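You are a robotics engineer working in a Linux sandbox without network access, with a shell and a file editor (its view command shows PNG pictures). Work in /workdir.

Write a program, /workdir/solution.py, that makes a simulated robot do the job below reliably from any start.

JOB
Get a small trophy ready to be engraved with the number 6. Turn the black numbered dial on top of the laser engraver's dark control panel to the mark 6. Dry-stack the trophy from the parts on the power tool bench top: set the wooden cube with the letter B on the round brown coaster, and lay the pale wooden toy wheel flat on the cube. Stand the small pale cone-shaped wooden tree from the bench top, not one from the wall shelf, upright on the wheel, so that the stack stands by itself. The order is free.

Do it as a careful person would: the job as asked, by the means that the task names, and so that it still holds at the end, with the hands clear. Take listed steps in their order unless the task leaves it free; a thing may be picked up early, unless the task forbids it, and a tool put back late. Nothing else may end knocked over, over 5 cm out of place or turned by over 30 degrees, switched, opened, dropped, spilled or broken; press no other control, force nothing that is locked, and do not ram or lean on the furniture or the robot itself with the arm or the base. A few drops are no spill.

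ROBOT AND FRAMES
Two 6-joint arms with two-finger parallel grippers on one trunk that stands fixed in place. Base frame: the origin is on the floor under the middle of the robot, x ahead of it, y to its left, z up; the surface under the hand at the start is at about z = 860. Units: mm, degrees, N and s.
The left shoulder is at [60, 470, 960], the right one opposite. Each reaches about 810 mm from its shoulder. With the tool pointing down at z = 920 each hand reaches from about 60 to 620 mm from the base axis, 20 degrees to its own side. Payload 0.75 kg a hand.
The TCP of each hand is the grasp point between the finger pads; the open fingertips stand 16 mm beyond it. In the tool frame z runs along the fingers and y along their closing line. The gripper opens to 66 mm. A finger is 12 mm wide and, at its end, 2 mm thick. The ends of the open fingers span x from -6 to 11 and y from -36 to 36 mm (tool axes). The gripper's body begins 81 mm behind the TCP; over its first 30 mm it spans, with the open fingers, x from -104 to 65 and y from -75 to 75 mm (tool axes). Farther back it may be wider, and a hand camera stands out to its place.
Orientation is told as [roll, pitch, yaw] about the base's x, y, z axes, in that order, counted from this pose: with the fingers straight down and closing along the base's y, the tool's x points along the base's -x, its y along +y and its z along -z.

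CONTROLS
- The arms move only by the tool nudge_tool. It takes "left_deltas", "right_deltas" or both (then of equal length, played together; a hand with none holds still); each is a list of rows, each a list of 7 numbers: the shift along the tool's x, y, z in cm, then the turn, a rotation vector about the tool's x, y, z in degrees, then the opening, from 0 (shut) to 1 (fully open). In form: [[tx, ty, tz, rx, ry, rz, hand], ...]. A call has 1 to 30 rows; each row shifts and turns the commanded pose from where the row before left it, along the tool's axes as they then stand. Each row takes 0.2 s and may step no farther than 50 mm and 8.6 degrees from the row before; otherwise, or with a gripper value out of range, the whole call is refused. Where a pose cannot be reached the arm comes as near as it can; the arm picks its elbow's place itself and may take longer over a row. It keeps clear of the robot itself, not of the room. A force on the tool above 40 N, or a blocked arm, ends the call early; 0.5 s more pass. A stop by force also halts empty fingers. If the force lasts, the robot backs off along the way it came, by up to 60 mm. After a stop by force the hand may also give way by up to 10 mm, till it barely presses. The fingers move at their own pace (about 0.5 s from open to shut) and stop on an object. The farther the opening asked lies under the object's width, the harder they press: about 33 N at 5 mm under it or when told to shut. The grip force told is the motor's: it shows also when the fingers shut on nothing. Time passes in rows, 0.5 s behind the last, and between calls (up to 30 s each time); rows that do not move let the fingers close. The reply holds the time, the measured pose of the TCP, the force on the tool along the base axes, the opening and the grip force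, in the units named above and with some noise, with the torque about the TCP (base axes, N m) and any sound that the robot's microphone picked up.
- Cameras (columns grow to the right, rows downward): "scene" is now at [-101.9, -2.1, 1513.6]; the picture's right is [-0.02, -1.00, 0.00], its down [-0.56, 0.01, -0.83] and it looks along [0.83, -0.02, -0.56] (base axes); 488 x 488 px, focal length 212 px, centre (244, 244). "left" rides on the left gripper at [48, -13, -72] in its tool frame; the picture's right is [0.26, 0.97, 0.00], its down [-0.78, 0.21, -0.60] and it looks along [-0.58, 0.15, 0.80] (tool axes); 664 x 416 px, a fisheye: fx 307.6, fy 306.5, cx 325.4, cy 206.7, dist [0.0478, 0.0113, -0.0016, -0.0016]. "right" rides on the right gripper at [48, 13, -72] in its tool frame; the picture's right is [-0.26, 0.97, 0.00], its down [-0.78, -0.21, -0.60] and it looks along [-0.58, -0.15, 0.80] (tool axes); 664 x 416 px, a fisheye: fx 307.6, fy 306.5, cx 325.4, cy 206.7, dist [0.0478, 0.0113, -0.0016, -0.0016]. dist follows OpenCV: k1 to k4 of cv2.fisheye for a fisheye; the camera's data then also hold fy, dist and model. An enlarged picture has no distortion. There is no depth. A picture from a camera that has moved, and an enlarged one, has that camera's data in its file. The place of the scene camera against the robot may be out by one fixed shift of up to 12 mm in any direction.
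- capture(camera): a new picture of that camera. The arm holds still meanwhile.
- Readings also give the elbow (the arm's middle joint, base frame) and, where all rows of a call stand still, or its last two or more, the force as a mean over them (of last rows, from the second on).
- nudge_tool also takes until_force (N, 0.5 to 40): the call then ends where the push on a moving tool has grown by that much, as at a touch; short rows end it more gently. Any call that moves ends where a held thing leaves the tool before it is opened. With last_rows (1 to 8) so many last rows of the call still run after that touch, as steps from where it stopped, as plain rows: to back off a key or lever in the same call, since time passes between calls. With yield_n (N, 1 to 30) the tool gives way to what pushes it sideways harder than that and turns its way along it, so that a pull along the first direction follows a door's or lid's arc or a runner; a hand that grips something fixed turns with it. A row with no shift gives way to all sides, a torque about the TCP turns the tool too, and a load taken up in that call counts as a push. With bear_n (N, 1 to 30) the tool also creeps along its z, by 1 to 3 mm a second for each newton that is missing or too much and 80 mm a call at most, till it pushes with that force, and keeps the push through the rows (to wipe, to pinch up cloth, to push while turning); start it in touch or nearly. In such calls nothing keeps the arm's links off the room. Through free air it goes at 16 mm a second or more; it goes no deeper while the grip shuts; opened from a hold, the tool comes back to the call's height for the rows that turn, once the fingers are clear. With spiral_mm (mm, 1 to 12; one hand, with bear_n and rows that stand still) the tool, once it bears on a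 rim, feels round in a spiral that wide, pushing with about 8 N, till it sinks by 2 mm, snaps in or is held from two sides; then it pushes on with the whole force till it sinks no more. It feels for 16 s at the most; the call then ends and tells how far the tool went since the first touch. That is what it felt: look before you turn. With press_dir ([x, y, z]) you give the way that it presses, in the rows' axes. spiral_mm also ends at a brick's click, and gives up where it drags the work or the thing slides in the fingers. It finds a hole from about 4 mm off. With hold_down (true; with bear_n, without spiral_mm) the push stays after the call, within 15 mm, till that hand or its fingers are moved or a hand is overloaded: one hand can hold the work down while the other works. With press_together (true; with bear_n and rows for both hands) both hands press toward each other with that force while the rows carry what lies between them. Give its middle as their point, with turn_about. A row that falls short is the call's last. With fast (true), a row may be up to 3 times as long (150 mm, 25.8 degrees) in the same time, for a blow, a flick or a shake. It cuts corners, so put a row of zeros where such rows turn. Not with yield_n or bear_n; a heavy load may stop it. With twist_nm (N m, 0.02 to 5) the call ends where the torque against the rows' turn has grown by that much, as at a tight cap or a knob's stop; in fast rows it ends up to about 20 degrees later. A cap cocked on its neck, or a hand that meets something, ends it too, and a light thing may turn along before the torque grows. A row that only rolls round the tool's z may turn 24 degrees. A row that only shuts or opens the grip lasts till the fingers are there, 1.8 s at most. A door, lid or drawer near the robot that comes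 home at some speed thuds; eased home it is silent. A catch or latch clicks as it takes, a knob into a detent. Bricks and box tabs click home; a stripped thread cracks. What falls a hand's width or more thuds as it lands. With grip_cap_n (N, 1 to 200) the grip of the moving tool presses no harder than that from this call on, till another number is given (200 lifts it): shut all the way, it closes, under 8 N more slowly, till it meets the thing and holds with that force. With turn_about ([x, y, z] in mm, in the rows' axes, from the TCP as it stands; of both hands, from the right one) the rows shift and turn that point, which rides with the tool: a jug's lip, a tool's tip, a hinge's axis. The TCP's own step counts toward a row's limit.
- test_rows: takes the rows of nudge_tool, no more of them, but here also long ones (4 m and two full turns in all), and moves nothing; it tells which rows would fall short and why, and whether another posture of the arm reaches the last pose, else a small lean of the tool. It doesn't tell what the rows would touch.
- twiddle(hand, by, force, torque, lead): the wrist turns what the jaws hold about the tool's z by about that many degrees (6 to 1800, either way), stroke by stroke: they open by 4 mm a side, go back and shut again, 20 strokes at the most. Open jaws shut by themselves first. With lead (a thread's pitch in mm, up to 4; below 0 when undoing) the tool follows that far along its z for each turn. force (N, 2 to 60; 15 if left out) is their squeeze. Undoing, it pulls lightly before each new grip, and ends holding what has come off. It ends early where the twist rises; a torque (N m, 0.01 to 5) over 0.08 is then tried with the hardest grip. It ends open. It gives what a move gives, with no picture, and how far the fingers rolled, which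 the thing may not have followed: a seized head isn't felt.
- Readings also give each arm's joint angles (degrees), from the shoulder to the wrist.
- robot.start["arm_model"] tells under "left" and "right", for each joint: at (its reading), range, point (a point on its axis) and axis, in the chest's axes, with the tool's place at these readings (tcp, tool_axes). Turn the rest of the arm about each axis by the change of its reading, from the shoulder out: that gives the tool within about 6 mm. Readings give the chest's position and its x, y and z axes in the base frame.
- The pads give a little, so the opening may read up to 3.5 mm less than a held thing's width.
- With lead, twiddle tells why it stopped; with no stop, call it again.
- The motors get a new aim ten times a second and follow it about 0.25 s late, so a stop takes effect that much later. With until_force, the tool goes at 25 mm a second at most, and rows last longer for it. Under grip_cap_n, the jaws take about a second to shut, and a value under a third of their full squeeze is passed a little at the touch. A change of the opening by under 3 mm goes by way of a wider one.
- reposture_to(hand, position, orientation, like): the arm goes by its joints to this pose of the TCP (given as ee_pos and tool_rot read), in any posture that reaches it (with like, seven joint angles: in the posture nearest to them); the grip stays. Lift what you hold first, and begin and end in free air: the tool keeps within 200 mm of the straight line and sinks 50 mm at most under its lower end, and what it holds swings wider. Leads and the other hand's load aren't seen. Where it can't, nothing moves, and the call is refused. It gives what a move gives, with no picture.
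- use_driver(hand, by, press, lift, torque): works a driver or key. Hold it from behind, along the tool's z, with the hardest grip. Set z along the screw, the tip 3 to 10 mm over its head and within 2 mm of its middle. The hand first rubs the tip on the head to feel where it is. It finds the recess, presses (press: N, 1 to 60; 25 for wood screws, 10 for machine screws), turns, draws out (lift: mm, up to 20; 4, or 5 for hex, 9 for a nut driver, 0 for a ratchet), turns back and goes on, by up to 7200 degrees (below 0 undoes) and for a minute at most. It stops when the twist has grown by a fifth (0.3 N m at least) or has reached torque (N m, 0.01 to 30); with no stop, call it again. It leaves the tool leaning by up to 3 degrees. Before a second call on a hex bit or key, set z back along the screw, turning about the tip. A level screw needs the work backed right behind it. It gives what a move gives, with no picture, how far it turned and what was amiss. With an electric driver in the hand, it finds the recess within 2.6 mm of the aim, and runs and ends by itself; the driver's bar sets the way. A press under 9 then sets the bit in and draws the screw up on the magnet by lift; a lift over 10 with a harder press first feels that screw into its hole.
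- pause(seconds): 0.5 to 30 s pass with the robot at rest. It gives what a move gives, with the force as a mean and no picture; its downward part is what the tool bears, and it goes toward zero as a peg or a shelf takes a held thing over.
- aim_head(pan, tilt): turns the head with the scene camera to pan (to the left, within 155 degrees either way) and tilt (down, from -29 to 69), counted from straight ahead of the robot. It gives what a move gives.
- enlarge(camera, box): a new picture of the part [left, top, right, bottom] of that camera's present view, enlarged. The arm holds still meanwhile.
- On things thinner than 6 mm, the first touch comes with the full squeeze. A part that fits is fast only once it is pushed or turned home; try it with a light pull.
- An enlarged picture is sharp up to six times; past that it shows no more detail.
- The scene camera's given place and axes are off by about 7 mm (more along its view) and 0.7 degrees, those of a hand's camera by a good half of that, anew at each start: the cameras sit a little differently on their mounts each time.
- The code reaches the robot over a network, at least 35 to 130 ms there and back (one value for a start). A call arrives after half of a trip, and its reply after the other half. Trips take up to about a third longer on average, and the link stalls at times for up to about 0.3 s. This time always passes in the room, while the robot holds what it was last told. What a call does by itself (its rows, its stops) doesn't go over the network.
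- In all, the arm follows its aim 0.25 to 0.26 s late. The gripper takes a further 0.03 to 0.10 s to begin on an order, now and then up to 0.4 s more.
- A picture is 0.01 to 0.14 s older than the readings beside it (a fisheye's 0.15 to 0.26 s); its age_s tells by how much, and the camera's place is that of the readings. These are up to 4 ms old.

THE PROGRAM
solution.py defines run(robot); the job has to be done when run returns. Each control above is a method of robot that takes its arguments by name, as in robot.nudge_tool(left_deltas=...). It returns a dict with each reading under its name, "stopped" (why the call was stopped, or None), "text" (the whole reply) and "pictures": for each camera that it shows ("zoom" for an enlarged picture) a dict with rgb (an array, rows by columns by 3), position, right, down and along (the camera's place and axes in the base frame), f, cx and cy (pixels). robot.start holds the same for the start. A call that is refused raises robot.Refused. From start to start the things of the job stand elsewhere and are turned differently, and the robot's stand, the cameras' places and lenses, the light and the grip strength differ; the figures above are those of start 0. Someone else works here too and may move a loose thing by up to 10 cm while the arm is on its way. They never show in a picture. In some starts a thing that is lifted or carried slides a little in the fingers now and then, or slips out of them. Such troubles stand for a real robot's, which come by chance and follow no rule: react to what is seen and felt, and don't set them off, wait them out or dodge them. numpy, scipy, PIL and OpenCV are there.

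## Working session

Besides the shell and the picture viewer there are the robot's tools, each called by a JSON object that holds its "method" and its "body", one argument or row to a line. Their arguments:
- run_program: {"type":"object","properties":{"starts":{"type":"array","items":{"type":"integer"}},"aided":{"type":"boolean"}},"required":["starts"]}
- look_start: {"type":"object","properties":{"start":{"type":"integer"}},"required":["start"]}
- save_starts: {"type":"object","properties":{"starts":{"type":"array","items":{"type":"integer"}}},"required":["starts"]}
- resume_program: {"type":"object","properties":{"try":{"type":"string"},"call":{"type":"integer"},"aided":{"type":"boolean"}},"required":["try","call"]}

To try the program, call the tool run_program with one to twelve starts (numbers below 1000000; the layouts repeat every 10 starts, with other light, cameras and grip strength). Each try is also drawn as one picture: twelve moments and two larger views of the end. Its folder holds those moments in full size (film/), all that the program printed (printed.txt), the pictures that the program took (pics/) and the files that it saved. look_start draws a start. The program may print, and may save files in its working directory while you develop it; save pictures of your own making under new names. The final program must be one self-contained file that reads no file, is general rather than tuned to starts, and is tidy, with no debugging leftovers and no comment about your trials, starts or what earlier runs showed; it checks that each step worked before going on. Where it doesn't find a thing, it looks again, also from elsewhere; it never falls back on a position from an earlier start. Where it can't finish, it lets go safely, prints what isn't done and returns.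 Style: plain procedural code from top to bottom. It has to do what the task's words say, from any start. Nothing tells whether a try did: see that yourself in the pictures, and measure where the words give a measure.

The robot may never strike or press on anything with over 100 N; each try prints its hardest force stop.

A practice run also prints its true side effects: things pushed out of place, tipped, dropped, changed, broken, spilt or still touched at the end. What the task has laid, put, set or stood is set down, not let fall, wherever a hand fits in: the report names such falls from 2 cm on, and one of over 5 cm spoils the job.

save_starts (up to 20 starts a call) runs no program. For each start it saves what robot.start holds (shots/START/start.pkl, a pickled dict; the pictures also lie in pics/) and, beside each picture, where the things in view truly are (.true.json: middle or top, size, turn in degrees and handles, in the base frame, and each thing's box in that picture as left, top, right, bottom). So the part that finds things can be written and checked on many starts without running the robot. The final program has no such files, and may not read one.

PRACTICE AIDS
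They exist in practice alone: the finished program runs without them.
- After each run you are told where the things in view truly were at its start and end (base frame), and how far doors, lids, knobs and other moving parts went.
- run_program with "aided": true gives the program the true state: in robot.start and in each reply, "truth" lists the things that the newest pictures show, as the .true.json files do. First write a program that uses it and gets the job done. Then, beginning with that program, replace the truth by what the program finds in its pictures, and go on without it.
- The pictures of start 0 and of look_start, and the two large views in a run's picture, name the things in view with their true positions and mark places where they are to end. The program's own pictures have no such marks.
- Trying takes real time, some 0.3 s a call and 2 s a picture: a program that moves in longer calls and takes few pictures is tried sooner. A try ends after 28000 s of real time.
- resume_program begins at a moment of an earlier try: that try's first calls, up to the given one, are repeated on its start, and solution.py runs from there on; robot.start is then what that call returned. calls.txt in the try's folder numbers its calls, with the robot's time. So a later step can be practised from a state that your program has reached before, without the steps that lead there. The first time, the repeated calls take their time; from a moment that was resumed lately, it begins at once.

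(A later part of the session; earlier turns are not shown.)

```bash
cd /workdir/dev; wc -l s*.py; cat build.sh; cat s0_head.py; cat s1_vision.py
```

```text
  105 s0_head.py
  326 s1_vision.py
  280 s2_arm.py
  182 s3_survey.py
  186 s4_plan.py
  258 s5_job.py
 1337 total
cd /workdir/dev; cat s0_head.py s1_vision.py s2_arm.py s3_survey.py s4_plan.py s5_job.py > ../final.py
if [ "$1" = final ]; then cp ../final.py ../solution.py; elif [ "$1" = drop ]; then (cat ../final.py logger.py; echo "$2"; cat harness.py) > ../solution.py; else cat ../final.py logger.py > ../solution.py; fi; python3 -m py_compile ../solution.py
"""Turn the engraver's dial to 6 and stack cube, wheel and tree on the coaster.

The head camera maps the bench and finds the parts by fitting their outlines.
Each hand finds its true pose in that map by matching its own picture to the
bench's grain, since the motors' readings are off by millimetres and degrees.
Lengths are in mm, angles in degrees, poses are 4 x 4 matrices.
"""
from functools import cache
from itertools import islice, product

import cv2
import numpy as np
from scipy.spatial.transform import Rotation

BENCH_Z = 860.0
PANEL_Z = BENCH_Z + 190.0
MAP_LOW, MAP_HIGH = (210, -470), (860, 470)
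STACK = ["coaster", "cube", "wheel", "tree"]
HEIGHT = {"coaster": 14.0, "cube": 40.0, "wheel": 14.0, "tree": 102.0}

# Round parts as (radius, height) from the foot up, and the circles that show on them.
PROFILE = {
    "coaster": [(43.5, 0), (44.7, 1.5), (44.7, 12.5), (43.5, 14)],
    "wheel": [(20.9, 0), (23.7, 2.8), (23.7, 10.9), (20.9, 14)],
    "tree": [(26, 0), (26, 8.4), (16.5, 30), (22, 30), (11, 53.2), (15.8, 53.2), (6, 75.6), (9.5, 75.6), (0.5, 102)],
    "knob": [(7, 0), (7, 14), (15.3, 14), (15.3, 20.5), (13.5, 22)],
}
CIRCLES = {
    "coaster": [(44.7, 1.5), (44.7, 12.5), (36.7, 14)],
    "wheel": [(23.7, 2.8), (23.7, 10.9), (20.9, 14), (16.8, 14), (7, 14), (2.7, 14)],
    "tree": [(26, 0), (26, 8.4), (22, 30), (15.8, 53.2), (9.5, 75.6)],
    "knob": [(7, 0), (15.3, 14), (15.3, 20.5)],
}

# Bodies to keep clear of, as (x, y, bottom, top, half length, half width, rounding) in each thing's frame.
# The engraver's frame lies at the foot of its dial.
SOLIDS = {
    "coaster": [(0, 0, 0, 14, 0, 0, 45)],
    "cube": [(0, 0, 0, 40, 18, 18, 2)],
    "wheel": [(0, 0, 0, 14, 0, 0, 24)],
    "tree": [(0, 0, 0, 15, 0, 0, 26), (0, 0, 15, 45, 0, 0, 22), (0, 0, 45, 70, 0, 0, 16), (0, 0, 70, 102, 0, 0, 8)],
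    "panel": [(15, 250, -190, 0, 175, 300, 0), (-174, 0, -108, -72, 14, 18, 0), (-180, 270, -32, -12, 22, 70, 0),
              (-110, 0, 0, 10, 0, 20, 13)],
    "knob": [(0, 0, 0, 24, 0, 0, 16)],
}
CLUTTER_HEIGHT = 75.0
GOOD_FIT = {"coaster": 0.35, "cube": 0.33, "wheel": 0.35, "tree": 0.3, "panel": 0.3, "knob": 0.4}
SURE_FIT = 0.48
OFF_CENTRE = 11.0

# The tilts at which a part may be found, most likely first: it may have fallen over or lean on the stack.
REST_TILTS = {"cube": [0, 90, 25, 45], "wheel": [0, 20, 90, 45, 70], "tree": [0, 104, 85, 20]}

# The cube's letter in cells of 2 mm. It is painted on the top, and upright on the side that its foot points to.
LETTER = np.array([[cell == "#" for cell in row] for row in [
    ".............",
    ".#########...",
    ".##########..",
    ".###....###..",
    ".###....###..",
    ".##########..",
    ".#########...",
    ".###....###..",
    ".###.....###.",
    ".###.....###.",
    ".###########.",
    ".##########..",
    "............."]])
CUBE_FACES = [(0, 0, 0), (90, 0, 0), (180, 0, 0), (-90, 0, 0), (0, 90, 0), (0, -90, 0)]

# The dial's marks lie 30 degrees apart, clockwise, with the middle of the scale toward the display.
MARK_STEP, MIDDLE_MARK, WANTED_MARK = 30.0, 4.5, 6

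# The arm: link lengths, and how far each joint rests from its aim when it last went down or up in angle.
# The shoulder's lag grows with the reach.
UPPER_ARM, FOREARM, HAND = 305.9, 300.0, 199.7
JOINT_LAG = np.array([[0.1, 0.1, 0.6, 0.15, 0.45, 0.2], [-0.1, -0.35, -0.05, -0.15, -0.05, -0.2]])
SHOULDER_LAG_PER_MM = np.array([0.0049, 0.0015])
# With the elbow bent less than this, the joints' friction alone can read as a force that stops a move.
STRETCHED = 40.0
OPEN_WIDTH = 66.0

# How far from a thing the hand stops to look, and how high over a goal. Risks that call for a detour or rule a move out.
LOOK_FROM, HOVER = 60.0, 20.0
AWKWARD, BLOCKED = 9.0, 1000.0
ROUNDS = 24

# One open finger in the tool frame: its outline as the hand camera sees it, and its hull.
FINGER_EDGE = [(-13.3, 36.1, -20), (-1.4, 32.9, 15.4), (8.5, 33.2, 15.8), (14.8, 46.5, -15)]
FINGER_HULL = [(-2, 32.5, 16), (9, 32.5, 16), (9, 35, 16), (-2, 35, 16), (21, 57, -38), (21, 37, -38),
               (-23, 37, -50), (31, 39, -52), (31, 60, -52), (-28, 60, -55), (22, 39, -75), (-28, 39, -75)]

# Spheres (x, y, z, radius) round a finger, from its inner face, and round the rest of the hand, with a margin.
FINGER_BALLS = np.array([(3.5, 1.5, 11, 5.5), (2, 6, -3, 11), (1, 11, -20, 17), (-9, 15, -42, 18), (12, 15, -42, 18),
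                         (-14, 16, -62, 19), (16, 16, -62, 19)])
HAND_BALLS = np.array([*[(0, y, -90, 28) for y in range(-60, 61, 30)], (52, -14, -84, 19), (52, 14, -84, 19),
                       (-92, 0, -120, 38), (-50, 0, -128, 28), (0, 0, -125, 40), (0, 0, -165, 39)])

# How things are gripped: the height on the thing, how far along the tool that spot lies, the best tilt,
# the least and greatest tilt against the thing's own axis, and the width that the fingers then read.
GRIP_HEIGHT = {"cube": 22.0, "wheel": 9.5, "tree": 29.5, "knob": 18.0}
GRIP_DEPTH = {"cube": 7.0, "wheel": 11.0, "tree": 5.0, "knob": 10.0}
GRIP_TILT = {"cube": 25.0, "wheel": 20.0, "tree": 35.0, "knob": 25.0}
GRIP_TILTS = {"cube": (0, 180), "wheel": (0, 100), "tree": (20, 100), "knob": (0, 60)}
GRIP_WIDTH = {"cube": (34, 47), "wheel": (41, 51), "tree": (24, 54), "knob": (24, 36)}


# ---------------------------------------------------------------- poses and cameras

def frame(position=(0, 0, 0), turn=(0, 0, 0)):
    """Poses from positions and rotation vectors."""
    position, turn = np.broadcast_arrays(np.asarray(position, float), np.asarray(turn, float))
    pose = np.zeros(position.shape[:-1] + (4, 4))
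    matrices = Rotation.from_rotvec(np.radians(turn).reshape(-1, 3)).as_matrix()
    pose[..., :3, :3] = matrices.reshape(position.shape + (3,))
    pose[..., :3, 3] = position
    pose[..., 3, 3] = 1
    return pose


def turn_of(pose):
    return Rotation.from_matrix(pose[..., :3, :3]).as_rotvec(degrees=True)


def place_points(pose, points):
    return np.asarray(points, float) @ np.swapaxes(pose[..., :3, :3], -1, -2) + pose[..., None, :3, 3]


def shifted(pose, by):
    return frame(by) @ pose


def lifted(pose, height):
    return shifted(pose, (0, 0, height))


def backed(pose, length):
    return pose @ frame((0, 0, -length))


def offset(pose, change, pivot):
    """The pose shifted, and turned about a pivot, by six numbers along the base's axes."""
    return frame(change[..., :3] + pivot, change[..., 3:]) @ shifted(pose, -pivot)


def turned(pose, pivot, angles):
    """The pose turned about the upright line through a pivot."""
    return offset(pose, np.multiply.outer(angles, np.eye(6)[5]), pivot)


def middle_of(name, pose):
    return pose[:3, 3] + pose[:3, 2] * min(HEIGHT.get(name, 0) / 2, 35)


def is_upright(pose):
    return pose[2, 2] > 0.99


def shows_turn(name, pose):
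    """Whether a turn about the upright changes how a thing looks."""
    return name not in PROFILE or not is_upright(pose)


def distance(one, other):
    return np.linalg.norm((one - other)[..., :3, 3], axis=-1)


def heading(vector):
    return np.degrees(np.arctan2(vector[..., 1], vector[..., 0]))


def wrap(angle, period=360.0):
    return (angle + period / 2) % period - period / 2


def as_view(picture):
    pose = frame(picture["position"])
    pose[:3, :3] = np.transpose([picture["right"], picture["down"], picture["along"]])
    return {"rgb": np.asarray(picture["rgb"], np.uint8), "pose": pose, "dist": picture.get("dist"),
            "focal": np.array([picture["f"], picture.get("fy", picture["f"])]),
            "centre": np.array([picture["cx"], picture["cy"]]) - 0.5}


def project(view, points):
    local = (points - view["pose"][:3, 3]) @ view["pose"][:3, :3]
    if view["dist"] is None:
        scale = 1 / np.maximum(local[..., 2], 1e-3)
    else:
        radius = np.hypot(local[..., 0], local[..., 1]) + 1e-9
        angle = np.minimum(np.arctan2(radius, local[..., 2]), 1.5)
        scale = angle * np.polyval([*view["dist"][::-1], 1], angle ** 2) / radius
    return view["centre"] + view["focal"] * local[..., :2] * scale[..., None]


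def rays(view, pixels):
    flat = (pixels - view["centre"]) / view["focal"]
    ahead = np.ones(flat.shape[:-1])
    if view["dist"] is not None:
        angle = radius = np.linalg.norm(flat, axis=-1) + 1e-9
        for _ in range(6):
            angle = radius / np.polyval([*view["dist"][::-1], 1], angle ** 2)
        ahead = radius / np.tan(angle)
    local = np.concatenate([flat, ahead[..., None]], axis=-1)
    return (local / np.linalg.norm(local, axis=-1, keepdims=True)) @ view["pose"][:3, :3].T


def on_plane(view, pixels, z):
    way, eye = rays(view, pixels), view["pose"][:3, 3]
    return eye + way * ((z - eye[2]) / np.minimum(way[..., 2:], -1e-3))


def pixel_grid(shape):
    return np.dstack(np.meshgrid(np.arange(shape[1]), np.arange(shape[0]))).astype(float)


def sample(image, pixels):
    """The image's values at a 2-D array of pixel places; zero outside it."""
    return cv2.remap(image, np.clip(pixels, -9, 9999).astype(np.float32), None, cv2.INTER_LINEAR)


def blur(image, sigma):
    return cv2.GaussianBlur(image, (0, 0), sigma)


def grow(mask, pixels):
    """The mask widened by so many pixels, or narrowed if they are negative."""
    disc = cv2.getStructuringElement(cv2.MORPH_ELLIPSE, (2 * abs(pixels) + 1,) * 2)
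    return (cv2.dilate if pixels > 0 else cv2.erode)(mask.astype(np.uint8), disc) > 0


def depth_in(mask):
    """How many pixels inside the mask each pixel lies."""
    return cv2.distanceTransform(mask.astype(np.uint8), cv2.DIST_L2, 3)


def top_view(tiles, z):
    """Pictures from one place, joined into a view straight down on the plane z, at 1 mm a pixel."""
    eye = tiles[0]["pose"][:3, 3]
    view = {"pose": frame(eye, (180, 0, 0)), "dist": None,
            "focal": np.full(2, eye[2] - z), "centre": np.array([eye[0] - MAP_LOW[0], MAP_HIGH[1] - eye[1]])}
    points = on_plane(view, pixel_grid(np.subtract(MAP_HIGH, MAP_LOW)[::-1]), z)
    total, weights = 0, 1e-6
    for tile in tiles:
        pixels = project(tile, points)
        weight = np.minimum(pixels, np.array(tile["rgb"].shape[1::-1]) - 1 - pixels).min(-1).clip(0)
        total = total + sample(tile["rgb"], pixels) * weight[..., None]
        weights = weights + weight[..., None]
    view["rgb"] = (total / weights).astype(np.uint8)
    # The tint is the colour against the bench's, which fills the brightest third of the view.
    image = colours(view["rgb"], 1.5)
    warmth = image[..., 0] + image[..., 2]
    view["tint"] = image - np.median(image[warmth > np.percentile(warmth[weights[..., 0] > 1], 67)], 0)
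    return view


def colours(rgb, sigma=0.8):
    """Brightness, redness and yellowness as logarithms, so that the light only adds to them."""
    red, green, blue = np.log(blur(rgb.astype(np.float32), sigma) + 10).transpose(2, 0, 1)
    return np.dstack([(red + green + blue) / 3, red - green, green - blue])


def hull_mask(view, pixels):
    mask = np.zeros(view["rgb"].shape[:2], np.uint8)
    return cv2.fillConvexPoly(mask, cv2.convexHull(np.clip(pixels, -9999, 9999).astype(np.int32)), 1) > 0


def cover(view, poses):
    """Where these things show in the picture."""
    mask = np.zeros(view["rgb"].shape[:2], bool)
    ring = circle_edges(1, 0)[:, :2]
    for name, pose in poses.items():
        for x, y, bottom, top, length, width, rounding in SOLIDS[name]:
            rim = (x, y) + np.sign(ring + 1e-6) * (length, width) + ring * rounding
            points = [(*spot, z) for spot in rim for z in (bottom, top)]
            mask |= hull_mask(view, project(view, place_points(pose, points)))
    return mask


# ---------------------------------------------------------------- outlines and their fit

def line_edges(corners, closed=False, spacing=2.0):
    """Rows of point and direction along a chain of corners."""
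    corners = np.asarray(corners, float)
    rows = []
    for start, end in zip(corners, np.roll(corners, -1, 0) if closed else corners[1:]):
        length = np.linalg.norm(end - start)
        count = max(1, int(length / spacing))
        rows += [[*(start + (end - start) * (i + 0.5) / count), *((end - start) / length)] for i in range(count)]
    return np.array(rows)


def circle_edges(radius, z, x=0.0, y=0.0):
    angle = np.linspace(0, 2 * np.pi, int(12 + 2.5 * radius), endpoint=False)
    cos, sin = np.cos(angle), np.sin(angle)
    return np.column_stack([x + radius * cos, y + radius * sin, z + 0 * cos, -sin, cos, 0 * cos])


def box_edges(x0, x1, y0, y1, z, spacing=2.0):
    return line_edges([(x0, y0, z), (x1, y0, z), (x1, y1, z), (x0, y1, z)], True, spacing)


@cache
def skin(name):
    """Points along a part's edges, in its own frame."""
    if name == "cube":
        return np.vstack([box_edges(-20, 20, -20, 20, z) for z in (0, 40)])[:, :3]
    return np.vstack([circle_edges(radius, z) for radius, z in PROFILE[name]])[:, :3]


@cache
def cube_turns():
    """The 24 turns that leave the cube's outline as it is, four for each face that they bring to the top."""
    return np.array([frame((0, 0, 20), turn) @ frame((0, 0, -20), (0, 0, quarter))
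                     for turn in CUBE_FACES for quarter in range(0, 360, 90)])


def cube_edges(eye):
    """The borders of the faces that show, or of their paint, and the outline along the bevels."""
    rows = []
    for index, face in enumerate(cube_turns()):
        out, _, up = np.linalg.solve(face, [*eye, 1])[:3] - (18, 0, 40)
        outline, painted = (up > 0) != (up + out > 0), index < 8
        if painted and up > 0.2 * np.linalg.norm(eye):
            rows.append(line_edges(place_points(face, [(15.4, -15.4, 40), (15.4, 15.4, 40)])))
        if outline or up > 0 and not painted:
            rows.append(line_edges(place_points(face, [(18, -18, 40), (18, 18, 40)]), spacing=2 if outline else 4))
    return np.vstack(rows)


def round_edges(name, eye):
    rows = [circle_edges(radius, z) for radius, z in CIRCLES[name]]
    profile = PROFILE[name]
    for (r0, z0), (r1, z1) in zip(profile, profile[1:]):
        if z1 - z0 < 4:
            continue
        cos = (r0 + (r1 - r0) / (z1 - z0) * (eye[2] - z0)) / max(np.hypot(*eye[:2]), 1e-6)
        for side in (-1, 1) if abs(cos) < 1 else ():
            angle = np.arctan2(eye[1], eye[0]) + side * np.arccos(cos)
            rows.append(line_edges([(r * np.cos(angle), r * np.sin(angle), z) for r, z in [(r0, z0), (r1, z1)]]))
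    rows = np.vstack(rows)
    way = eye - rows[:, :3]
    sight = rows[:, :3] + np.arange(1.5, 90, 1.5)[:, None, None] * way / np.linalg.norm(way, axis=1)[:, None]
    radii, levels = np.transpose(profile)
    inside = np.hypot(sight[..., 0], sight[..., 1]) < np.interp(sight[..., 2], levels, radii, 0, 0) - 0.6
    return rows[~inside.any(0)]


def panel_edges():
    """The dial's plate, the display, the two buttons and the panel's sides, about the dial's foot."""
    return np.vstack([box_edges(-37, 37, -37, 37, 0), box_edges(94, 122, -37, 37, 0, 4),
                      box_edges(-160, 190, -50, 50, 0, 10),
                      circle_edges(11, 8, -110, 20), circle_edges(11, 8, -110, -20)])


def edges_of(name, eye):
    """The edges of a thing that show from the eye, both in the thing's own frame."""
    if name == "panel":
        return np.vstack([panel_edges(), round_edges("knob", eye)])
    if name == "fingers":
        return np.vstack([line_edges(np.multiply(FINGER_EDGE, (1, side, 1)), spacing=1.0) for side in (-1, 1)])
    return cube_edges(eye) if name == "cube" else round_edges(name, eye)


def edge_fields(view):
    """Edge strength and direction (as a doubled angle) at three degrees of blur."""
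    if "fields" not in view:
        image = colours(view["rgb"]) * np.float32([1, 3, 2])
        dx, dy = [cv2.Sobel(image, cv2.CV_32F, i, 1 - i, scale=1 / 8) for i in (1, 0)]
        xx, yy, xy = (dx * dx).sum(-1), (dy * dy).sum(-1), (dx * dy).sum(-1)
        field = np.dstack([yy - xx, -2 * xy]) / (cv2.dilate(xx + yy, np.ones((5, 5))) + 0.03 ** 2)[..., None]
        field[view.get("hidden", False)] = 0
        view["fields"] = [blur(field, 2.5), blur(field, 1.2), field]
    return view["fields"]


def open_edges(view, name, pose):
    """The thing's edges that lie in the picture and not behind anything known."""
    eye = np.linalg.solve(pose, view["pose"][:, 3])[:3]
    edges = edges_of(name, eye)
    seen = np.ones(view["rgb"].shape[:2], np.float32) - view.get("hidden", 0)
    return edges[sample(seen, project(view, place_points(pose, edges[:, :3]))[None])[0] > 0.99]


def edge_scores(view, field, edges, poses):
    """For each pose, how well the picture's edges run along the thing's: 1 at best, 0 by chance."""
    pixels = project(view, place_points(poses, edges[:, :3]))
    run = project(view, place_points(poses, edges[:, :3] + edges[:, 3:] * 0.5)) - pixels
    du, dv = run[..., 0], run[..., 1]
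    found = sample(field, pixels)
    return ((found[..., 0] * (du * du - dv * dv) + found[..., 1] * 2 * du * dv) / (du * du + dv * dv + 1e-9)).mean(1)


def fit(view, name, guess, spread, seeds=None):
    """The best pose near the guess and its score. Spread bounds three shifts and three turns."""
    random = np.random.default_rng(0)
    spread = np.asarray(spread, float)
    pivot = middle_of(name, guess)
    fields = edge_fields(view)
    count = int(np.clip(np.prod(1 + spread / 2), 200, 2500))
    changes = random.uniform(-1, 1, (count, 6)) * spread if seeds is None else seeds
    step = np.minimum(spread / 3, [2, 2, 2, 4, 4, 4])
    pose = guess
    for generation in range(21):
        if generation % 3 == 0:
            edges = open_edges(view, name, pose)
        if len(edges) < 25:
            return guess, 0.0
        scores = edge_scores(view, fields[min(generation // 5, 2)], edges, offset(guess, changes, pivot))
        doubt = 0.015 * ((changes / np.maximum(spread, 1e-6)) ** 2).sum(1)
        best = np.argsort(doubt - scores)[:24]
        pose, score = offset(guess, changes[best[0]], pivot), scores[best[0]]
        parent, one, other = changes[random.choice(best, (3, 120))]
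        noise = random.normal(size=(120, 6)) * step * 0.8 ** generation
        changes = np.vstack([changes[best], parent + (one - other) * random.uniform(0, 1.3, (120, 1)) + noise])
    return pose, float(score)


def cube_attitude(view, pose):
    """Of the cube's poses with this outline, the one whose two letters agree best with the picture."""
    options = pose @ cube_turns()
    faces = options[:, None] @ cube_turns()[[0, 4]]
    cells = np.pad((pixel_grid(LETTER.shape).reshape(-1, 2) - 6) * (2, -2), ((0, 0), (0, 1)), constant_values=40)
    points = place_points(faces.reshape(-1, 4, 4), cells)
    _, red, yellow = np.moveaxis(sample(colours(view["rgb"]), project(view, points)), -1, 0)
    warmth = red + yellow
    pattern, letter = warmth - warmth.mean(1, keepdims=True), LETTER.ravel() - LETTER.mean()
    likeness = pattern @ letter / (np.linalg.norm(pattern, axis=1) + 1) / np.linalg.norm(letter)
    sight = view["pose"][:3, 3] - points.mean(1)
    facing = (faces.reshape(-1, 4, 4)[:, :3, 2] * sight).sum(1) / np.linalg.norm(sight, axis=1)
    evidence = (2 * likeness + (warmth < -0.4).mean(1) - 1) * (facing * 4 - 0.5).clip(0, 1)
    return options[np.argmax(evidence.reshape(-1, 2).sum(1) + 0.25 * options[:, 2, 2])]
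```

```bash
cd /workdir/dev; cat s2_arm.py
```

```text
# ---------------------------------------------------------------- the arms

def read_pose(reply, name):
    pose = frame(reply[name + "_ee_pos"])
    turn = Rotation.from_euler("xyz", reply[name + "_tool_rot"], degrees=True)
    pose[:3, :3] = turn.as_matrix() @ np.diag([-1.0, 1.0, -1.0])
    return pose


def leaning(position, azimuth, tilt):
    """Tool poses whose fingers close along a level line and lean by tilt toward the azimuth."""
    level = frame(position, np.multiply.outer(azimuth, (0, 0, 1)))
    return level @ frame(turn=np.multiply.outer(180 - np.asarray(tilt), (0, 1, 0)))


def lean_of(pose):
    azimuth = heading(pose[..., :3, 1]) - 90
    local = frame(turn=np.multiply.outer(-azimuth, (0, 0, 1))) @ pose
    return wrap(azimuth), np.degrees(np.arctan2(local[..., 0, 2], -local[..., 2, 2]))


def to_true(arm, pose):
    true = arm["twist"] @ pose
    true[..., :3, 3] = pose[..., :3, 3] + arm["shift"]
    return true


def to_read(arm, pose):
    read = arm["twist"].T @ pose
    read[..., :3, 3] = pose[..., :3, 3] - arm["shift"]
    return read


def tool_pose(arm):
    return to_true(arm, arm["read"])


def joints(arm, read):
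    """Swing, lift, elbow bend, forearm roll, wrist bend and tool roll for poses as they read."""
    x, y, z = np.moveaxis(read[..., :3, 3] - HAND * read[..., :3, 2] - arm["shoulder"], -1, 0)
    cos = (x * x + y * y + z * z - UPPER_ARM ** 2 - FOREARM ** 2) / (2 * UPPER_ARM * FOREARM)
    bend = np.arccos(np.clip(cos, -1, 1))
    lift = np.arctan2(np.hypot(x, y), z) - np.arctan2(FOREARM * np.sin(bend), UPPER_ARM + FOREARM * np.cos(bend))
    swing, lift, bend = np.degrees([np.arctan2(y, x), lift, bend])
    rest = np.swapaxes(leaning((0, 0, 0), swing, 180 - lift - bend), -1, -2) @ read
    wrist = np.degrees([np.arctan2(rest[..., 1, 2], rest[..., 0, 2]), np.arccos(np.clip(rest[..., 2, 2], -1, 1)),
                        np.arctan2(rest[..., 2, 1], -rest[..., 2, 0])])
    return np.stack([swing, lift, bend, *wrist], axis=-1)


def pose_from_joints(arm, angles):
    pose = frame(arm["shoulder"])
    for angle, axis, link in zip(angles, [2, 1, 1, 2, 1, 2], [0, 0, UPPER_ARM, FOREARM, 0, HAND]):
        pose = pose @ frame((0, 0, link), angle * np.eye(3)[axis])
    return pose


def joint_room(angles):
    """Degrees left before the nearest joint limit, the stretched elbow or the straight wrist."""
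    low, high = np.array([-170, -60, 12, -170, 8, -170]), np.array([170, 80, 150, 170, 124, 170])
    return np.minimum(angles - low, high - angles).min(-1)


def new_arm(start, name):
    read = read_pose(start, name)
    shoulder = np.add(start["arm_model"][name]["point"][1], start["chest position"])
    return {"name": name, "shoulder": shoulder, "home": read, "read": read, "aim": read, "opening": 1.0,
            "width": start[name + "_grip_width"], "trim": np.zeros(6), "rising": np.full(6, 0.5),
            "joints": start[name + "_joint angles"],
            "shift": np.zeros(3), "twist": np.eye(4), "target": None, "part": None, "held": None, "failed": [],
            "camera": np.linalg.inv(read) @ as_view(start["pictures"][name])["pose"]}


def take_reading(arm, reply):
    arm["read"] = read_pose(reply, arm["name"])
    arm["width"] = reply[arm["name"] + "_grip_width"]
    arm["joints"] = reply[arm["name"] + "_joint angles"]


def lag_at(arm, angles):
    """How far friction and weight keep each joint from its aim, given the way it last went."""
    reach = np.dot([UPPER_ARM, FOREARM], np.sin(np.radians(np.cumsum(angles[1:3]))))
    falling, rising = JOINT_LAG + np.outer(SHOULDER_LAG_PER_MM * reach, np.eye(6)[1])
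    return falling + (rising - falling) * arm["rising"] + arm["trim"]


def resting_aim(arm):
    """The aim at which the arm stays where it is without pushing any way."""
    arm["rising"] = np.full(6, 0.5)
    angles = joints(arm, arm["read"])
    return pose_from_joints(arm, angles - lag_at(arm, angles))


def reset_aim(robot, arm):
    """Make the arm's aim known: order the pose at which it already stands."""
    arm["aim"] = aim = resting_aim(arm)
    turn = Rotation.from_matrix(aim[:3, :3] @ np.diag([-1.0, 1.0, -1.0])).as_euler("xyz", degrees=True)
    try:
        take_reading(arm, robot.reposture_to(hand=arm["name"], position=aim[:3, 3].tolist(),
                                             orientation=turn.tolist(), like=arm["joints"]))
    except robot.Refused:
        arm["aim"] = arm["read"]


def send_aims(robot, arm, corners, openings):
    """Lead the arm's aim through poses, then the fingers through openings. Tells whether all of that ran."""
    aims = np.vstack([between(one, other, 48, 8.4) for one, other in zip([arm["aim"], *corners], corners)])
    openings = [arm["opening"]] * len(aims) + list(openings)
    aims = np.stack([arm["aim"], *aims, *[aims[-1]] * (len(openings) - len(aims))])
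    steps = np.linalg.inv(aims[:-1]) @ aims[1:]
    rows = np.column_stack([steps[:, :3, 3] / 10, turn_of(steps), openings]).round(6)
    for first in range(0, len(rows), 30):
        reply = robot.nudge_tool(**{arm["name"] + "_deltas": rows[first:first + 30].tolist()})
        take_reading(arm, reply)
        arm["aim"], arm["opening"] = aims[:first + 31][-1], openings[:first + 30][-1]
        if reply["stopped"] or "out of reach" in reply["text"] or distance(arm["aim"], arm["read"]) > 70:
            print(f"The {arm['name']} arm did not get through its move: {reply['stopped'] or 'out of reach'}")
            reset_aim(robot, arm)
            return False
    return True


def blend(start, end, shares):
    """The poses at these shares of the straight way from start to end."""
    change = [*(end - start)[:3, 3], *turn_of(end @ np.linalg.inv(start))]
    return offset(start, np.outer(shares, change), start[:3, 3])


def between(start, end, step=20.0, turn_step=4.0):
    """Evenly spaced poses along the straight way from start to end, the end included."""
    count = int(max(distance(start, end) / step, np.linalg.norm(turn_of(np.linalg.inv(start) @ end)) / turn_step)) + 1
    return blend(start, end, np.arange(1, count + 1) / count)


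def follow(robot, arm, poses, touching=False, tries=3):
    """Go through true poses and ease into the last, aiming each joint ahead by its lag."""
    path = np.vstack([joints(arm, arm["read"]), joints(arm, to_read(arm, poses))])
    aims, before = [], path[0]
    for angles in [*path[1:-1], *np.outer([0.45, 0.15, 0], path[-2] - path[-1]) + path[-1]]:
        moves = abs(angles - before) > 0.1
        arm["rising"] = np.where(moves, angles > before, arm["rising"])
        before = np.where(moves, angles, before)
        aims.append(pose_from_joints(arm, angles - lag_at(arm, angles)))
    done = send_aims(robot, arm, aims, [arm["opening"]])
    reached = joints(arm, arm["read"])
    if done and not touching:
        arm["trim"] = np.clip(arm["trim"] + 0.7 * (reached - path[-1]), -1.2, 1.2)
    if not done and reached[2] < STRETCHED and tries > 1:
        nearest = np.linalg.norm(path[1:] - reached, axis=1).argmin()
        return follow(robot, arm, poses[nearest:], touching, tries - 1)
    return done


def settle(robot, arm, goal, within=2.0):
    """Go slowly to a true pose and correct until the readings agree."""
    for _ in range(5):
        if not follow(robot, arm, between(tool_pose(arm), goal, 6, 2)):
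            return False
        if distance(tool_pose(arm), goal) < within:
            break
    return distance(tool_pose(arm), goal) < within + 3


def set_opening(robot, arm, width, rows=4):
    """Relax the arm and move the fingers by degrees to a width; 0 shuts them with full force."""
    send_aims(robot, arm, [resting_aim(arm)], [])
    openings = np.linspace(arm["width"], width, rows + 1)[1:].clip(0, OPEN_WIDTH) / OPEN_WIDTH
    arm["opening"] = openings[0]
    return send_aims(robot, arm, [arm["aim"]], [*openings[1:], openings[-1]])


# ---------------------------------------------------------------- the hand cameras

def hand_view(robot, world, arm):
    """A picture from the hand with the fingers masked. It renews the hand's true pose if it shows enough bench."""
    view = dict(as_view(robot.capture(camera=arm["name"])["pictures"][arm["name"]]), pose=arm["camera"])
    hull = np.add(FINGER_HULL, (0, (arm["width"] - OPEN_WIDTH) / 2, 0))
    hull = np.vstack([hull * share + hull[:, None] * (1 - share) for share in (0.2, 0.5)]).reshape(-1, 3)
    view["hidden"] = grow(hull_mask(view, project(view, hull)) | hull_mask(view, project(view, hull * (1, -1, 1))), 4)
    view["load"] = grow(cover(view, {arm["part"]: arm["held"]} if arm["part"] else {}), 8)
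    view["located"] = locate_hand(arm, view, world["ground"])
    view["pose"] = tool_pose(arm) @ arm["camera"]
    return view


def calibrate_camera(arm, picture):
    """Find where the camera sits on the hand from where the open fingertips show."""
    view = dict(as_view(picture), pose=arm["camera"])
    pose, score = fit(view, "fingers", np.eye(4), [12, 12, 14, 0, 0, 0])
    pose, score = fit(view, "fingers", pose, [4, 4, 8, 0, 0, 0])
    if score > 0.4:
        arm["camera"] = np.linalg.inv(pose) @ arm["camera"]
    return score > 0.4


def grain(rgb, mask):
    """Fine detail of the brightness within the mask."""
    level, weight = colours(rgb, 1.1)[..., 0], mask.astype(np.float32)
    return (level - blur(level * weight, 6) / (blur(weight, 6) + 1e-4)) * weight


def match_patches(expected, known, seen, reach, half=20):
    """Middles of patches of the expected picture, and where they show in the seen one."""
    seen = cv2.copyMakeBorder(seen, reach, reach, reach, reach, cv2.BORDER_CONSTANT)
    pairs = []
    for v in range(half, expected.shape[0] - half, 14):
        for u in range(half, expected.shape[1] - half, 14):
            patch = np.s_[v - half:v + half + 1, u - half:u + half + 1]
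            if known[patch].mean() < 0.9:
                continue
            window = seen[v - half:v + half + 2 * reach + 1, u - half:u + half + 2 * reach + 1]
            scores = cv2.matchTemplate(window + np.float32(1e-4) * (np.indices(window.shape).sum(0) % 2 > 0),
                                       expected[patch], cv2.TM_CCOEFF_NORMED)
            _, best, _, (du, dv) = cv2.minMaxLoc(scores)
            if best > 0.55 and 0 < du < 2 * reach and 0 < dv < 2 * reach:
                pairs.append((u, v, u + du - reach, v + dv - reach))
    return np.array(pairs, float).reshape(-1, 4)


def agreed_change(slopes, misses, tolerance):
    """The pose change on which most matches agree, and which those are."""
    prior = np.diag(1 / np.array([15, 15, 15, 4, 4, 4.0]) ** 2)
    normal, pull = np.einsum("nij,nik->njk", slopes, slopes), np.einsum("nij,ni->nj", slopes, misses)
    picks = np.random.default_rng(0).integers(len(misses), size=(500, 4))
    changes = np.linalg.solve(normal[picks].sum(1) + prior, pull[picks].sum(1)[..., None])[..., 0]
    errors = np.linalg.norm(np.einsum("nij,kj->kni", slopes, changes) - misses, axis=-1)
    error = errors[np.minimum(errors, tolerance).sum(1).argmin()]
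    for _ in range(6):
        weight = 1 / (1 + (2 * error / tolerance) ** 2) ** 2
        change = np.linalg.solve(np.tensordot(weight, normal, 1) + prior, weight @ pull)
        error = np.linalg.norm(slopes @ change - misses, axis=-1)
    return change, error < tolerance


def locate_hand(arm, view, ground):
    """Renew the arm's error by matching its picture to the top view of the bench."""
    pixels = pixel_grid(view["rgb"].shape)
    clear = ~view["hidden"] & ~view["load"] & grow(blur(view["rgb"].max(-1), 2) > 12, -4)
    seen, pose = grain(view["rgb"], clear), tool_pose(arm)
    for reach, tolerance in [(55, 6), (16, 3), (6, 2)]:
        view["pose"] = pose @ arm["camera"]
        points = on_plane(view, pixels, BENCH_Z)
        spots = project(ground, points)
        known = (sample(ground["flat"].astype(np.float32), spots) > 0.99) & (rays(view, pixels)[..., 2] < -0.22)
        pairs = match_patches(grain(sample(ground["rgb"], spots), known), known & clear, seen, reach)
        if len(pairs) < 12:
            return False
        points = on_plane(view, pairs[:, :2], BENCH_Z)
        cameras = offset(pose, np.eye(6) / 10, pose[:3, 3]) @ arm["camera"]
        nudged = [project(dict(view, pose=camera), points) for camera in cameras]
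        slopes = (np.stack(nudged, -1) - pairs[:, :2, None]) * 10
        change, agree = agreed_change(slopes, pairs[:, 2:] - pairs[:, :2], tolerance)
        pose = offset(pose, change, pose[:3, 3])
    doubt = np.sqrt(np.diag(np.linalg.pinv(np.einsum("nij,nik->jk", slopes[agree], slopes[agree]))))
    return agree.sum() >= 20 and doubt.max() < 1 and correct_arm(arm, pose)


def locate_by_panel(arm, view, panel):
    """Renew the arm's error from where the control panel shows in its picture."""
    small = dict(view, rgb=cv2.resize(view["rgb"], None, fx=0.25, fy=0.25, interpolation=cv2.INTER_AREA),
                 hidden=view["hidden"][2::4, 2::4], focal=view["focal"] / 4, centre=(view["centre"] - 1.5) / 4)
    for height in (0, 10, -10):
        pose, _ = fit(small, "panel", lifted(panel, height), [28, 28, 8, 4, 4, 5])
        for spread in (4, 2):
            pose, score = fit(view, "panel", pose, [spread] * 6)
        if score > GOOD_FIT["knob"]:
            return correct_arm(arm, panel @ np.linalg.inv(pose) @ tool_pose(arm))
    print("The hand does not see the dial.")
    return False


def correct_arm(arm, pose):
    """Take a pose as the tool's true one, if it is plausibly near the reading."""
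    shift, turn = (pose - arm["read"])[:3, 3], turn_of(pose @ np.linalg.inv(arm["read"]))
    if np.linalg.norm(shift) > 55 or np.linalg.norm(turn) > 12:
        return False
    arm["shift"], arm["twist"] = shift, frame(turn=turn)
    return True
```

```bash
cd /workdir/dev; cat s3_survey.py
```

```text
# ---------------------------------------------------------------- finding things

def close_look(robot, view, point, half=125.0):
    """A picture that reaches so many mm to each side of a point: the head's enlarged, a hand's as it is."""
    if view["dist"] is not None:
        return view
    middle = project(view, np.asarray(point, float))
    reach = min(half * view["focal"][0] / np.linalg.norm(point - view["pose"][:3, 3]), 200)
    middle = np.clip(middle, reach, np.array(view["rgb"].shape[1::-1]) - reach)
    box = [int(value) for value in [*middle - reach, *middle + reach]]
    close = as_view(robot.enlarge(camera="scene", box=box)["pictures"]["zoom"])
    close["pose"][2, 3] = view["pose"][2, 3]
    return close


def on_bench(name, pose):
    """A part in this attitude, resting on the bench with its middle over the origin."""
    x, y, _ = middle_of(name, pose)
    return shifted(pose, (-x, -y, BENCH_Z - place_points(pose, skin(name))[:, 2].min()))


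def rest_poses(name, tilt):
    """A thing resting at a tilt, at each turn in which it looks different."""
    if name == "panel":
        return frame((0, 0, PANEL_Z), np.outer(range(-15, 16, 5), (0, 0, 1)))
    turns = np.arange(0, 360 if tilt else 90 if name == "cube" else 1, 15)
    return turned(on_bench(name, frame(turn=(0, tilt, 0))), np.zeros(3), turns)


def fit_level(view, name, guess, reach, turn=12):
    """Fit a thing that may have slid and turned on what it rests on."""
    pose, score = fit(view, name, guess, [reach, reach, 0, 0, 0, turn * shows_turn(name, guess)])
    if name == "cube":
        return fit(view, name, cube_attitude(view, pose), [3, 3, 0, 0, 0, 4])
    return pose, score


def fit_by_size(view, name, guess):
    """Fit an upright, unturned thing whose distance is left to its apparent size."""
    ray = guess[:3, 3] - view["pose"][:3, 3]
    chance = np.random.default_rng(0).uniform(-1, 1, (3000, 3))
    seeds = np.outer(chance[:, 0] * 50, [*ray / ray[2], 0, 0, 0])
    seeds[:, :2] += chance[:, 1:] * 4
    return fit(view, name, guess, [150, 150, 150, 0, 0, 0], seeds)


def come_to_rest(view, name, pose, coaster):
    """Slide a part along its line of sight until its lowest points lie on the coaster, or else on the bench."""
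    points = place_points(pose, skin(name))
    foot = points[points[:, 2] < points[:, 2].min() + 0.5].mean(0)
    ray = foot - view["pose"][:3, 3]
    to_coaster, to_bench = np.outer(BENCH_Z + np.array([HEIGHT["coaster"], 0]) - foot[2], ray / ray[2])
    over_coaster = np.linalg.norm((foot + to_coaster - coaster[:3, 3])[:2]) < PROFILE["coaster"][-1][0]
    return shifted(pose, to_coaster if over_coaster else to_bench)


def fit_loose(view, name, guess, coaster):
    """Fit a part that lies on the bench or the coaster, or leans on something."""
    pose, _ = fit_level(view, name, guess, 4)
    pose, score = fit_level(view, name, come_to_rest(view, name, pose, coaster), 2, 4)
    aslant, aslant_score = fit(view, name, pose, [4, 4, 0, 14, 14, 8])
    if aslant_score > score + 0.06:
        return come_to_rest(view, name, aslant, coaster), aslant_score
    return pose, score


def colour_share(top, name, pose, known):
    """How much of a part, where no other is, shows its wood, which is redder than the bench, or the cube's paint."""
    others = cover(top, {other: known[other] for other in STACK[1:] if other in known})
    bright, red, yellow = top["tint"][grow(cover(top, {name: pose}), -2) & ~others].T
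    wood = red > 0.2 if name == "coaster" else (abs(red - 0.16) < 0.11) & (yellow > -0.1) & (bright > -0.75)
    paint = (red < -0.2) & (yellow < -0.35) & (name == "cube")
    return (wood | paint).sum() / (len(red) + 150) if name in STACK else 1.0


def search(top, name, rests, known):
    """The five most likely places of a thing anywhere in a top view."""
    grid = np.pad(pixel_grid((26, 26)).reshape(-1, 2) * 5 - 62, ((0, 0), (0, 1)))
    found = []
    for x, y in product(*[np.arange(low + 80, high, 130) for low, high in zip(MAP_LOW, MAP_HIGH)]):
        options = []
        for pose in shifted(rests, (x, y, 0)):
            edges = edges_of(name, np.linalg.solve(pose, top["pose"][:, 3])[:3])[::3]
            scores = edge_scores(top, edge_fields(top)[0], edges, shifted(pose, grid))
            options.append((scores.max(), shifted(pose, grid[scores.argmax()])))
        found += sorted(options, key=lambda option: -option[0])[:3]
    found.sort(key=lambda option: -option[0])
    return list(islice((pose for _, pose in found if colour_share(top, name, pose, known) > 0.2), 5))


def find(robot, view, top, name, known):
    """Search a camera's top view for a thing. Gives its pose and the close picture that confirms it."""
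    best, found = GOOD_FIT[name], (None, None)
    for tilt in REST_TILTS.get(name, [0]):
        fits = [fit_level(top, name, guess, 7) for guess in search(top, name, rest_poses(name, tilt), known)]
        for guess, _ in sorted(fits, key=lambda option: -option[1])[:2]:
            close = close_look(robot, view, middle_of(name, guess))
            if name == "coaster":
                pose, score = fit_by_size(close, name, guess)
            elif name == "panel":
                pose, score = fit_level(close, name, guess, 4, 4)
            else:
                pose, score = fit_loose(close, name, guess, known["coaster"])
            if score > best and (is_upright(pose) or colour_share(top, name, pose, known) > 0.45):
                best, found = score, (pose, close)
                if is_upright(pose) or score > SURE_FIT + 0.04:
                    return found
    return found


def read_dial(view, panel):
    """The mark, with its fraction, at which the white pointer on the black knob stands."""
    angles = np.arange(-180, 180, 1.5)
    places = np.pad(pixel_grid((11, 11)).reshape(-1, 2) * 0.6 - 3, ((0, 0), (0, 1)))
    poses = panel @ frame(places[:, None], np.outer(-angles, (0, 0, 1))).reshape(-1, 4, 4)
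    brightness = colours(view["rgb"])[..., 0]
    middle, left, right, behind = [
        sample(brightness, project(view, place_points(poses, line_edges(ends, spacing=1)[:, :3]))).mean(1)
        for ends in [[(1, y, 22.6), (12, y, 22.6)] for y in (0, 3.5, -3.5)] + [[(-4, 0, 22), (-10, 0, 22)]]]
    contrast = middle - np.maximum((left + right) / 2, behind)
    return MIDDLE_MARK + angles[contrast.argmax() % len(angles)] / MARK_STEP if contrast.max() > 0.6 else None


def mark_bench(ground, poses):
    """Note in the top view where the bench is bare, and how far each spot is from its edge and from other gear."""
    things = grow(cover(ground, poses), 8)
    bright, red, yellow = np.moveaxis(ground["tint"], -1, 0)
    gear = (yellow < -0.17) | (bright < -0.8)
    wood = grow(~gear & ~things & (abs(red) < 0.12), -3)
    _, labels, stats, _ = cv2.connectedComponentsWithStats(wood.astype(np.uint8))
    bench = grow(hull_mask(ground, np.argwhere(labels == 1 + stats[1:, 4].argmax())[:, ::-1]), -12)
    gear = grow(grow(gear & bench & ~things, -7), 7)
    ground["flat"] = bench & ~things & ~grow(gear, 10)
    ground["gear"], ground["edge"] = depth_in(~gear), depth_in(bench)


def top_of(name, pose):
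    """Where the next part's foot belongs."""
    return frame(pose[:3, 3] + (0, 0, HEIGHT[name]))


def check_stack(robot, world, head, coaster):
    """Note which parts stand squarely on the coaster. Gives the poses of all that were seen there."""
    stack = [shifted(pose, (coaster - world["stack"][0])[:3, 3]) for pose in world["stack"][:3]] or [coaster]
    while stack:
        name, goal = STACK[len(stack)], top_of(STACK[len(stack) - 1], stack[-1])
        pose, score = fit_level(close_look(robot, head, middle_of(name, goal)), name, goal, 22, 45)
        if score > GOOD_FIT[name]:
            square = is_upright(pose) and np.linalg.norm(middle_of(name, pose) - middle_of(name, goal)) < OFF_CENTRE
            world["stack"] = stack + [pose] * int(square)
            return dict(zip(STACK, stack + [pose]))
        stack.pop()
    world["stack"] = [coaster]
    return {"coaster": coaster}


def survey(robot, world, pan):
    """Map the bench, find the panel and the parts, and read the dial. Tells what it didn't find."""
    robot.aim_head(pan=pan, tilt=42)
    head = as_view(robot.capture(camera="scene")["pictures"]["scene"])
    tiles = [close_look(robot, head, (500, y, BENCH_Z), 275) for y in (-300, 0, 300)]
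    coaster, close = find(robot, head, top_view(tiles, BENCH_Z), "coaster", {})
    if coaster is None:
        return ["coaster"]
    # The bare coaster's known size tells the camera's true height over the bench.
    for view in [head, close, *tiles]:
        view["pose"][2, 3] += world.setdefault("head error", BENCH_Z - coaster[2, 3])
    coaster, _ = fit_level(close, "coaster", frame((*coaster[:2, 3], BENCH_Z)), 6)
    panel, close = find(robot, head, top_view(tiles, PANEL_Z), "panel", {})
    world["mark"] = None if panel is None else read_dial(close, panel)
    if world["mark"] is None:
        return ["dial"]
    world["poses"] = poses = dict(check_stack(robot, world, head, coaster), panel=panel, knob=panel)
    world["ground"] = ground = top_view(tiles, BENCH_Z)
    for name in [name for name in ("tree", "cube", "wheel") if name not in poses]:
        pose, _ = find(robot, head, ground, name, poses)
        if pose is not None:
            poses[name] = pose
    mark_bench(ground, poses)
    return [name for name in STACK if name not in poses]
```

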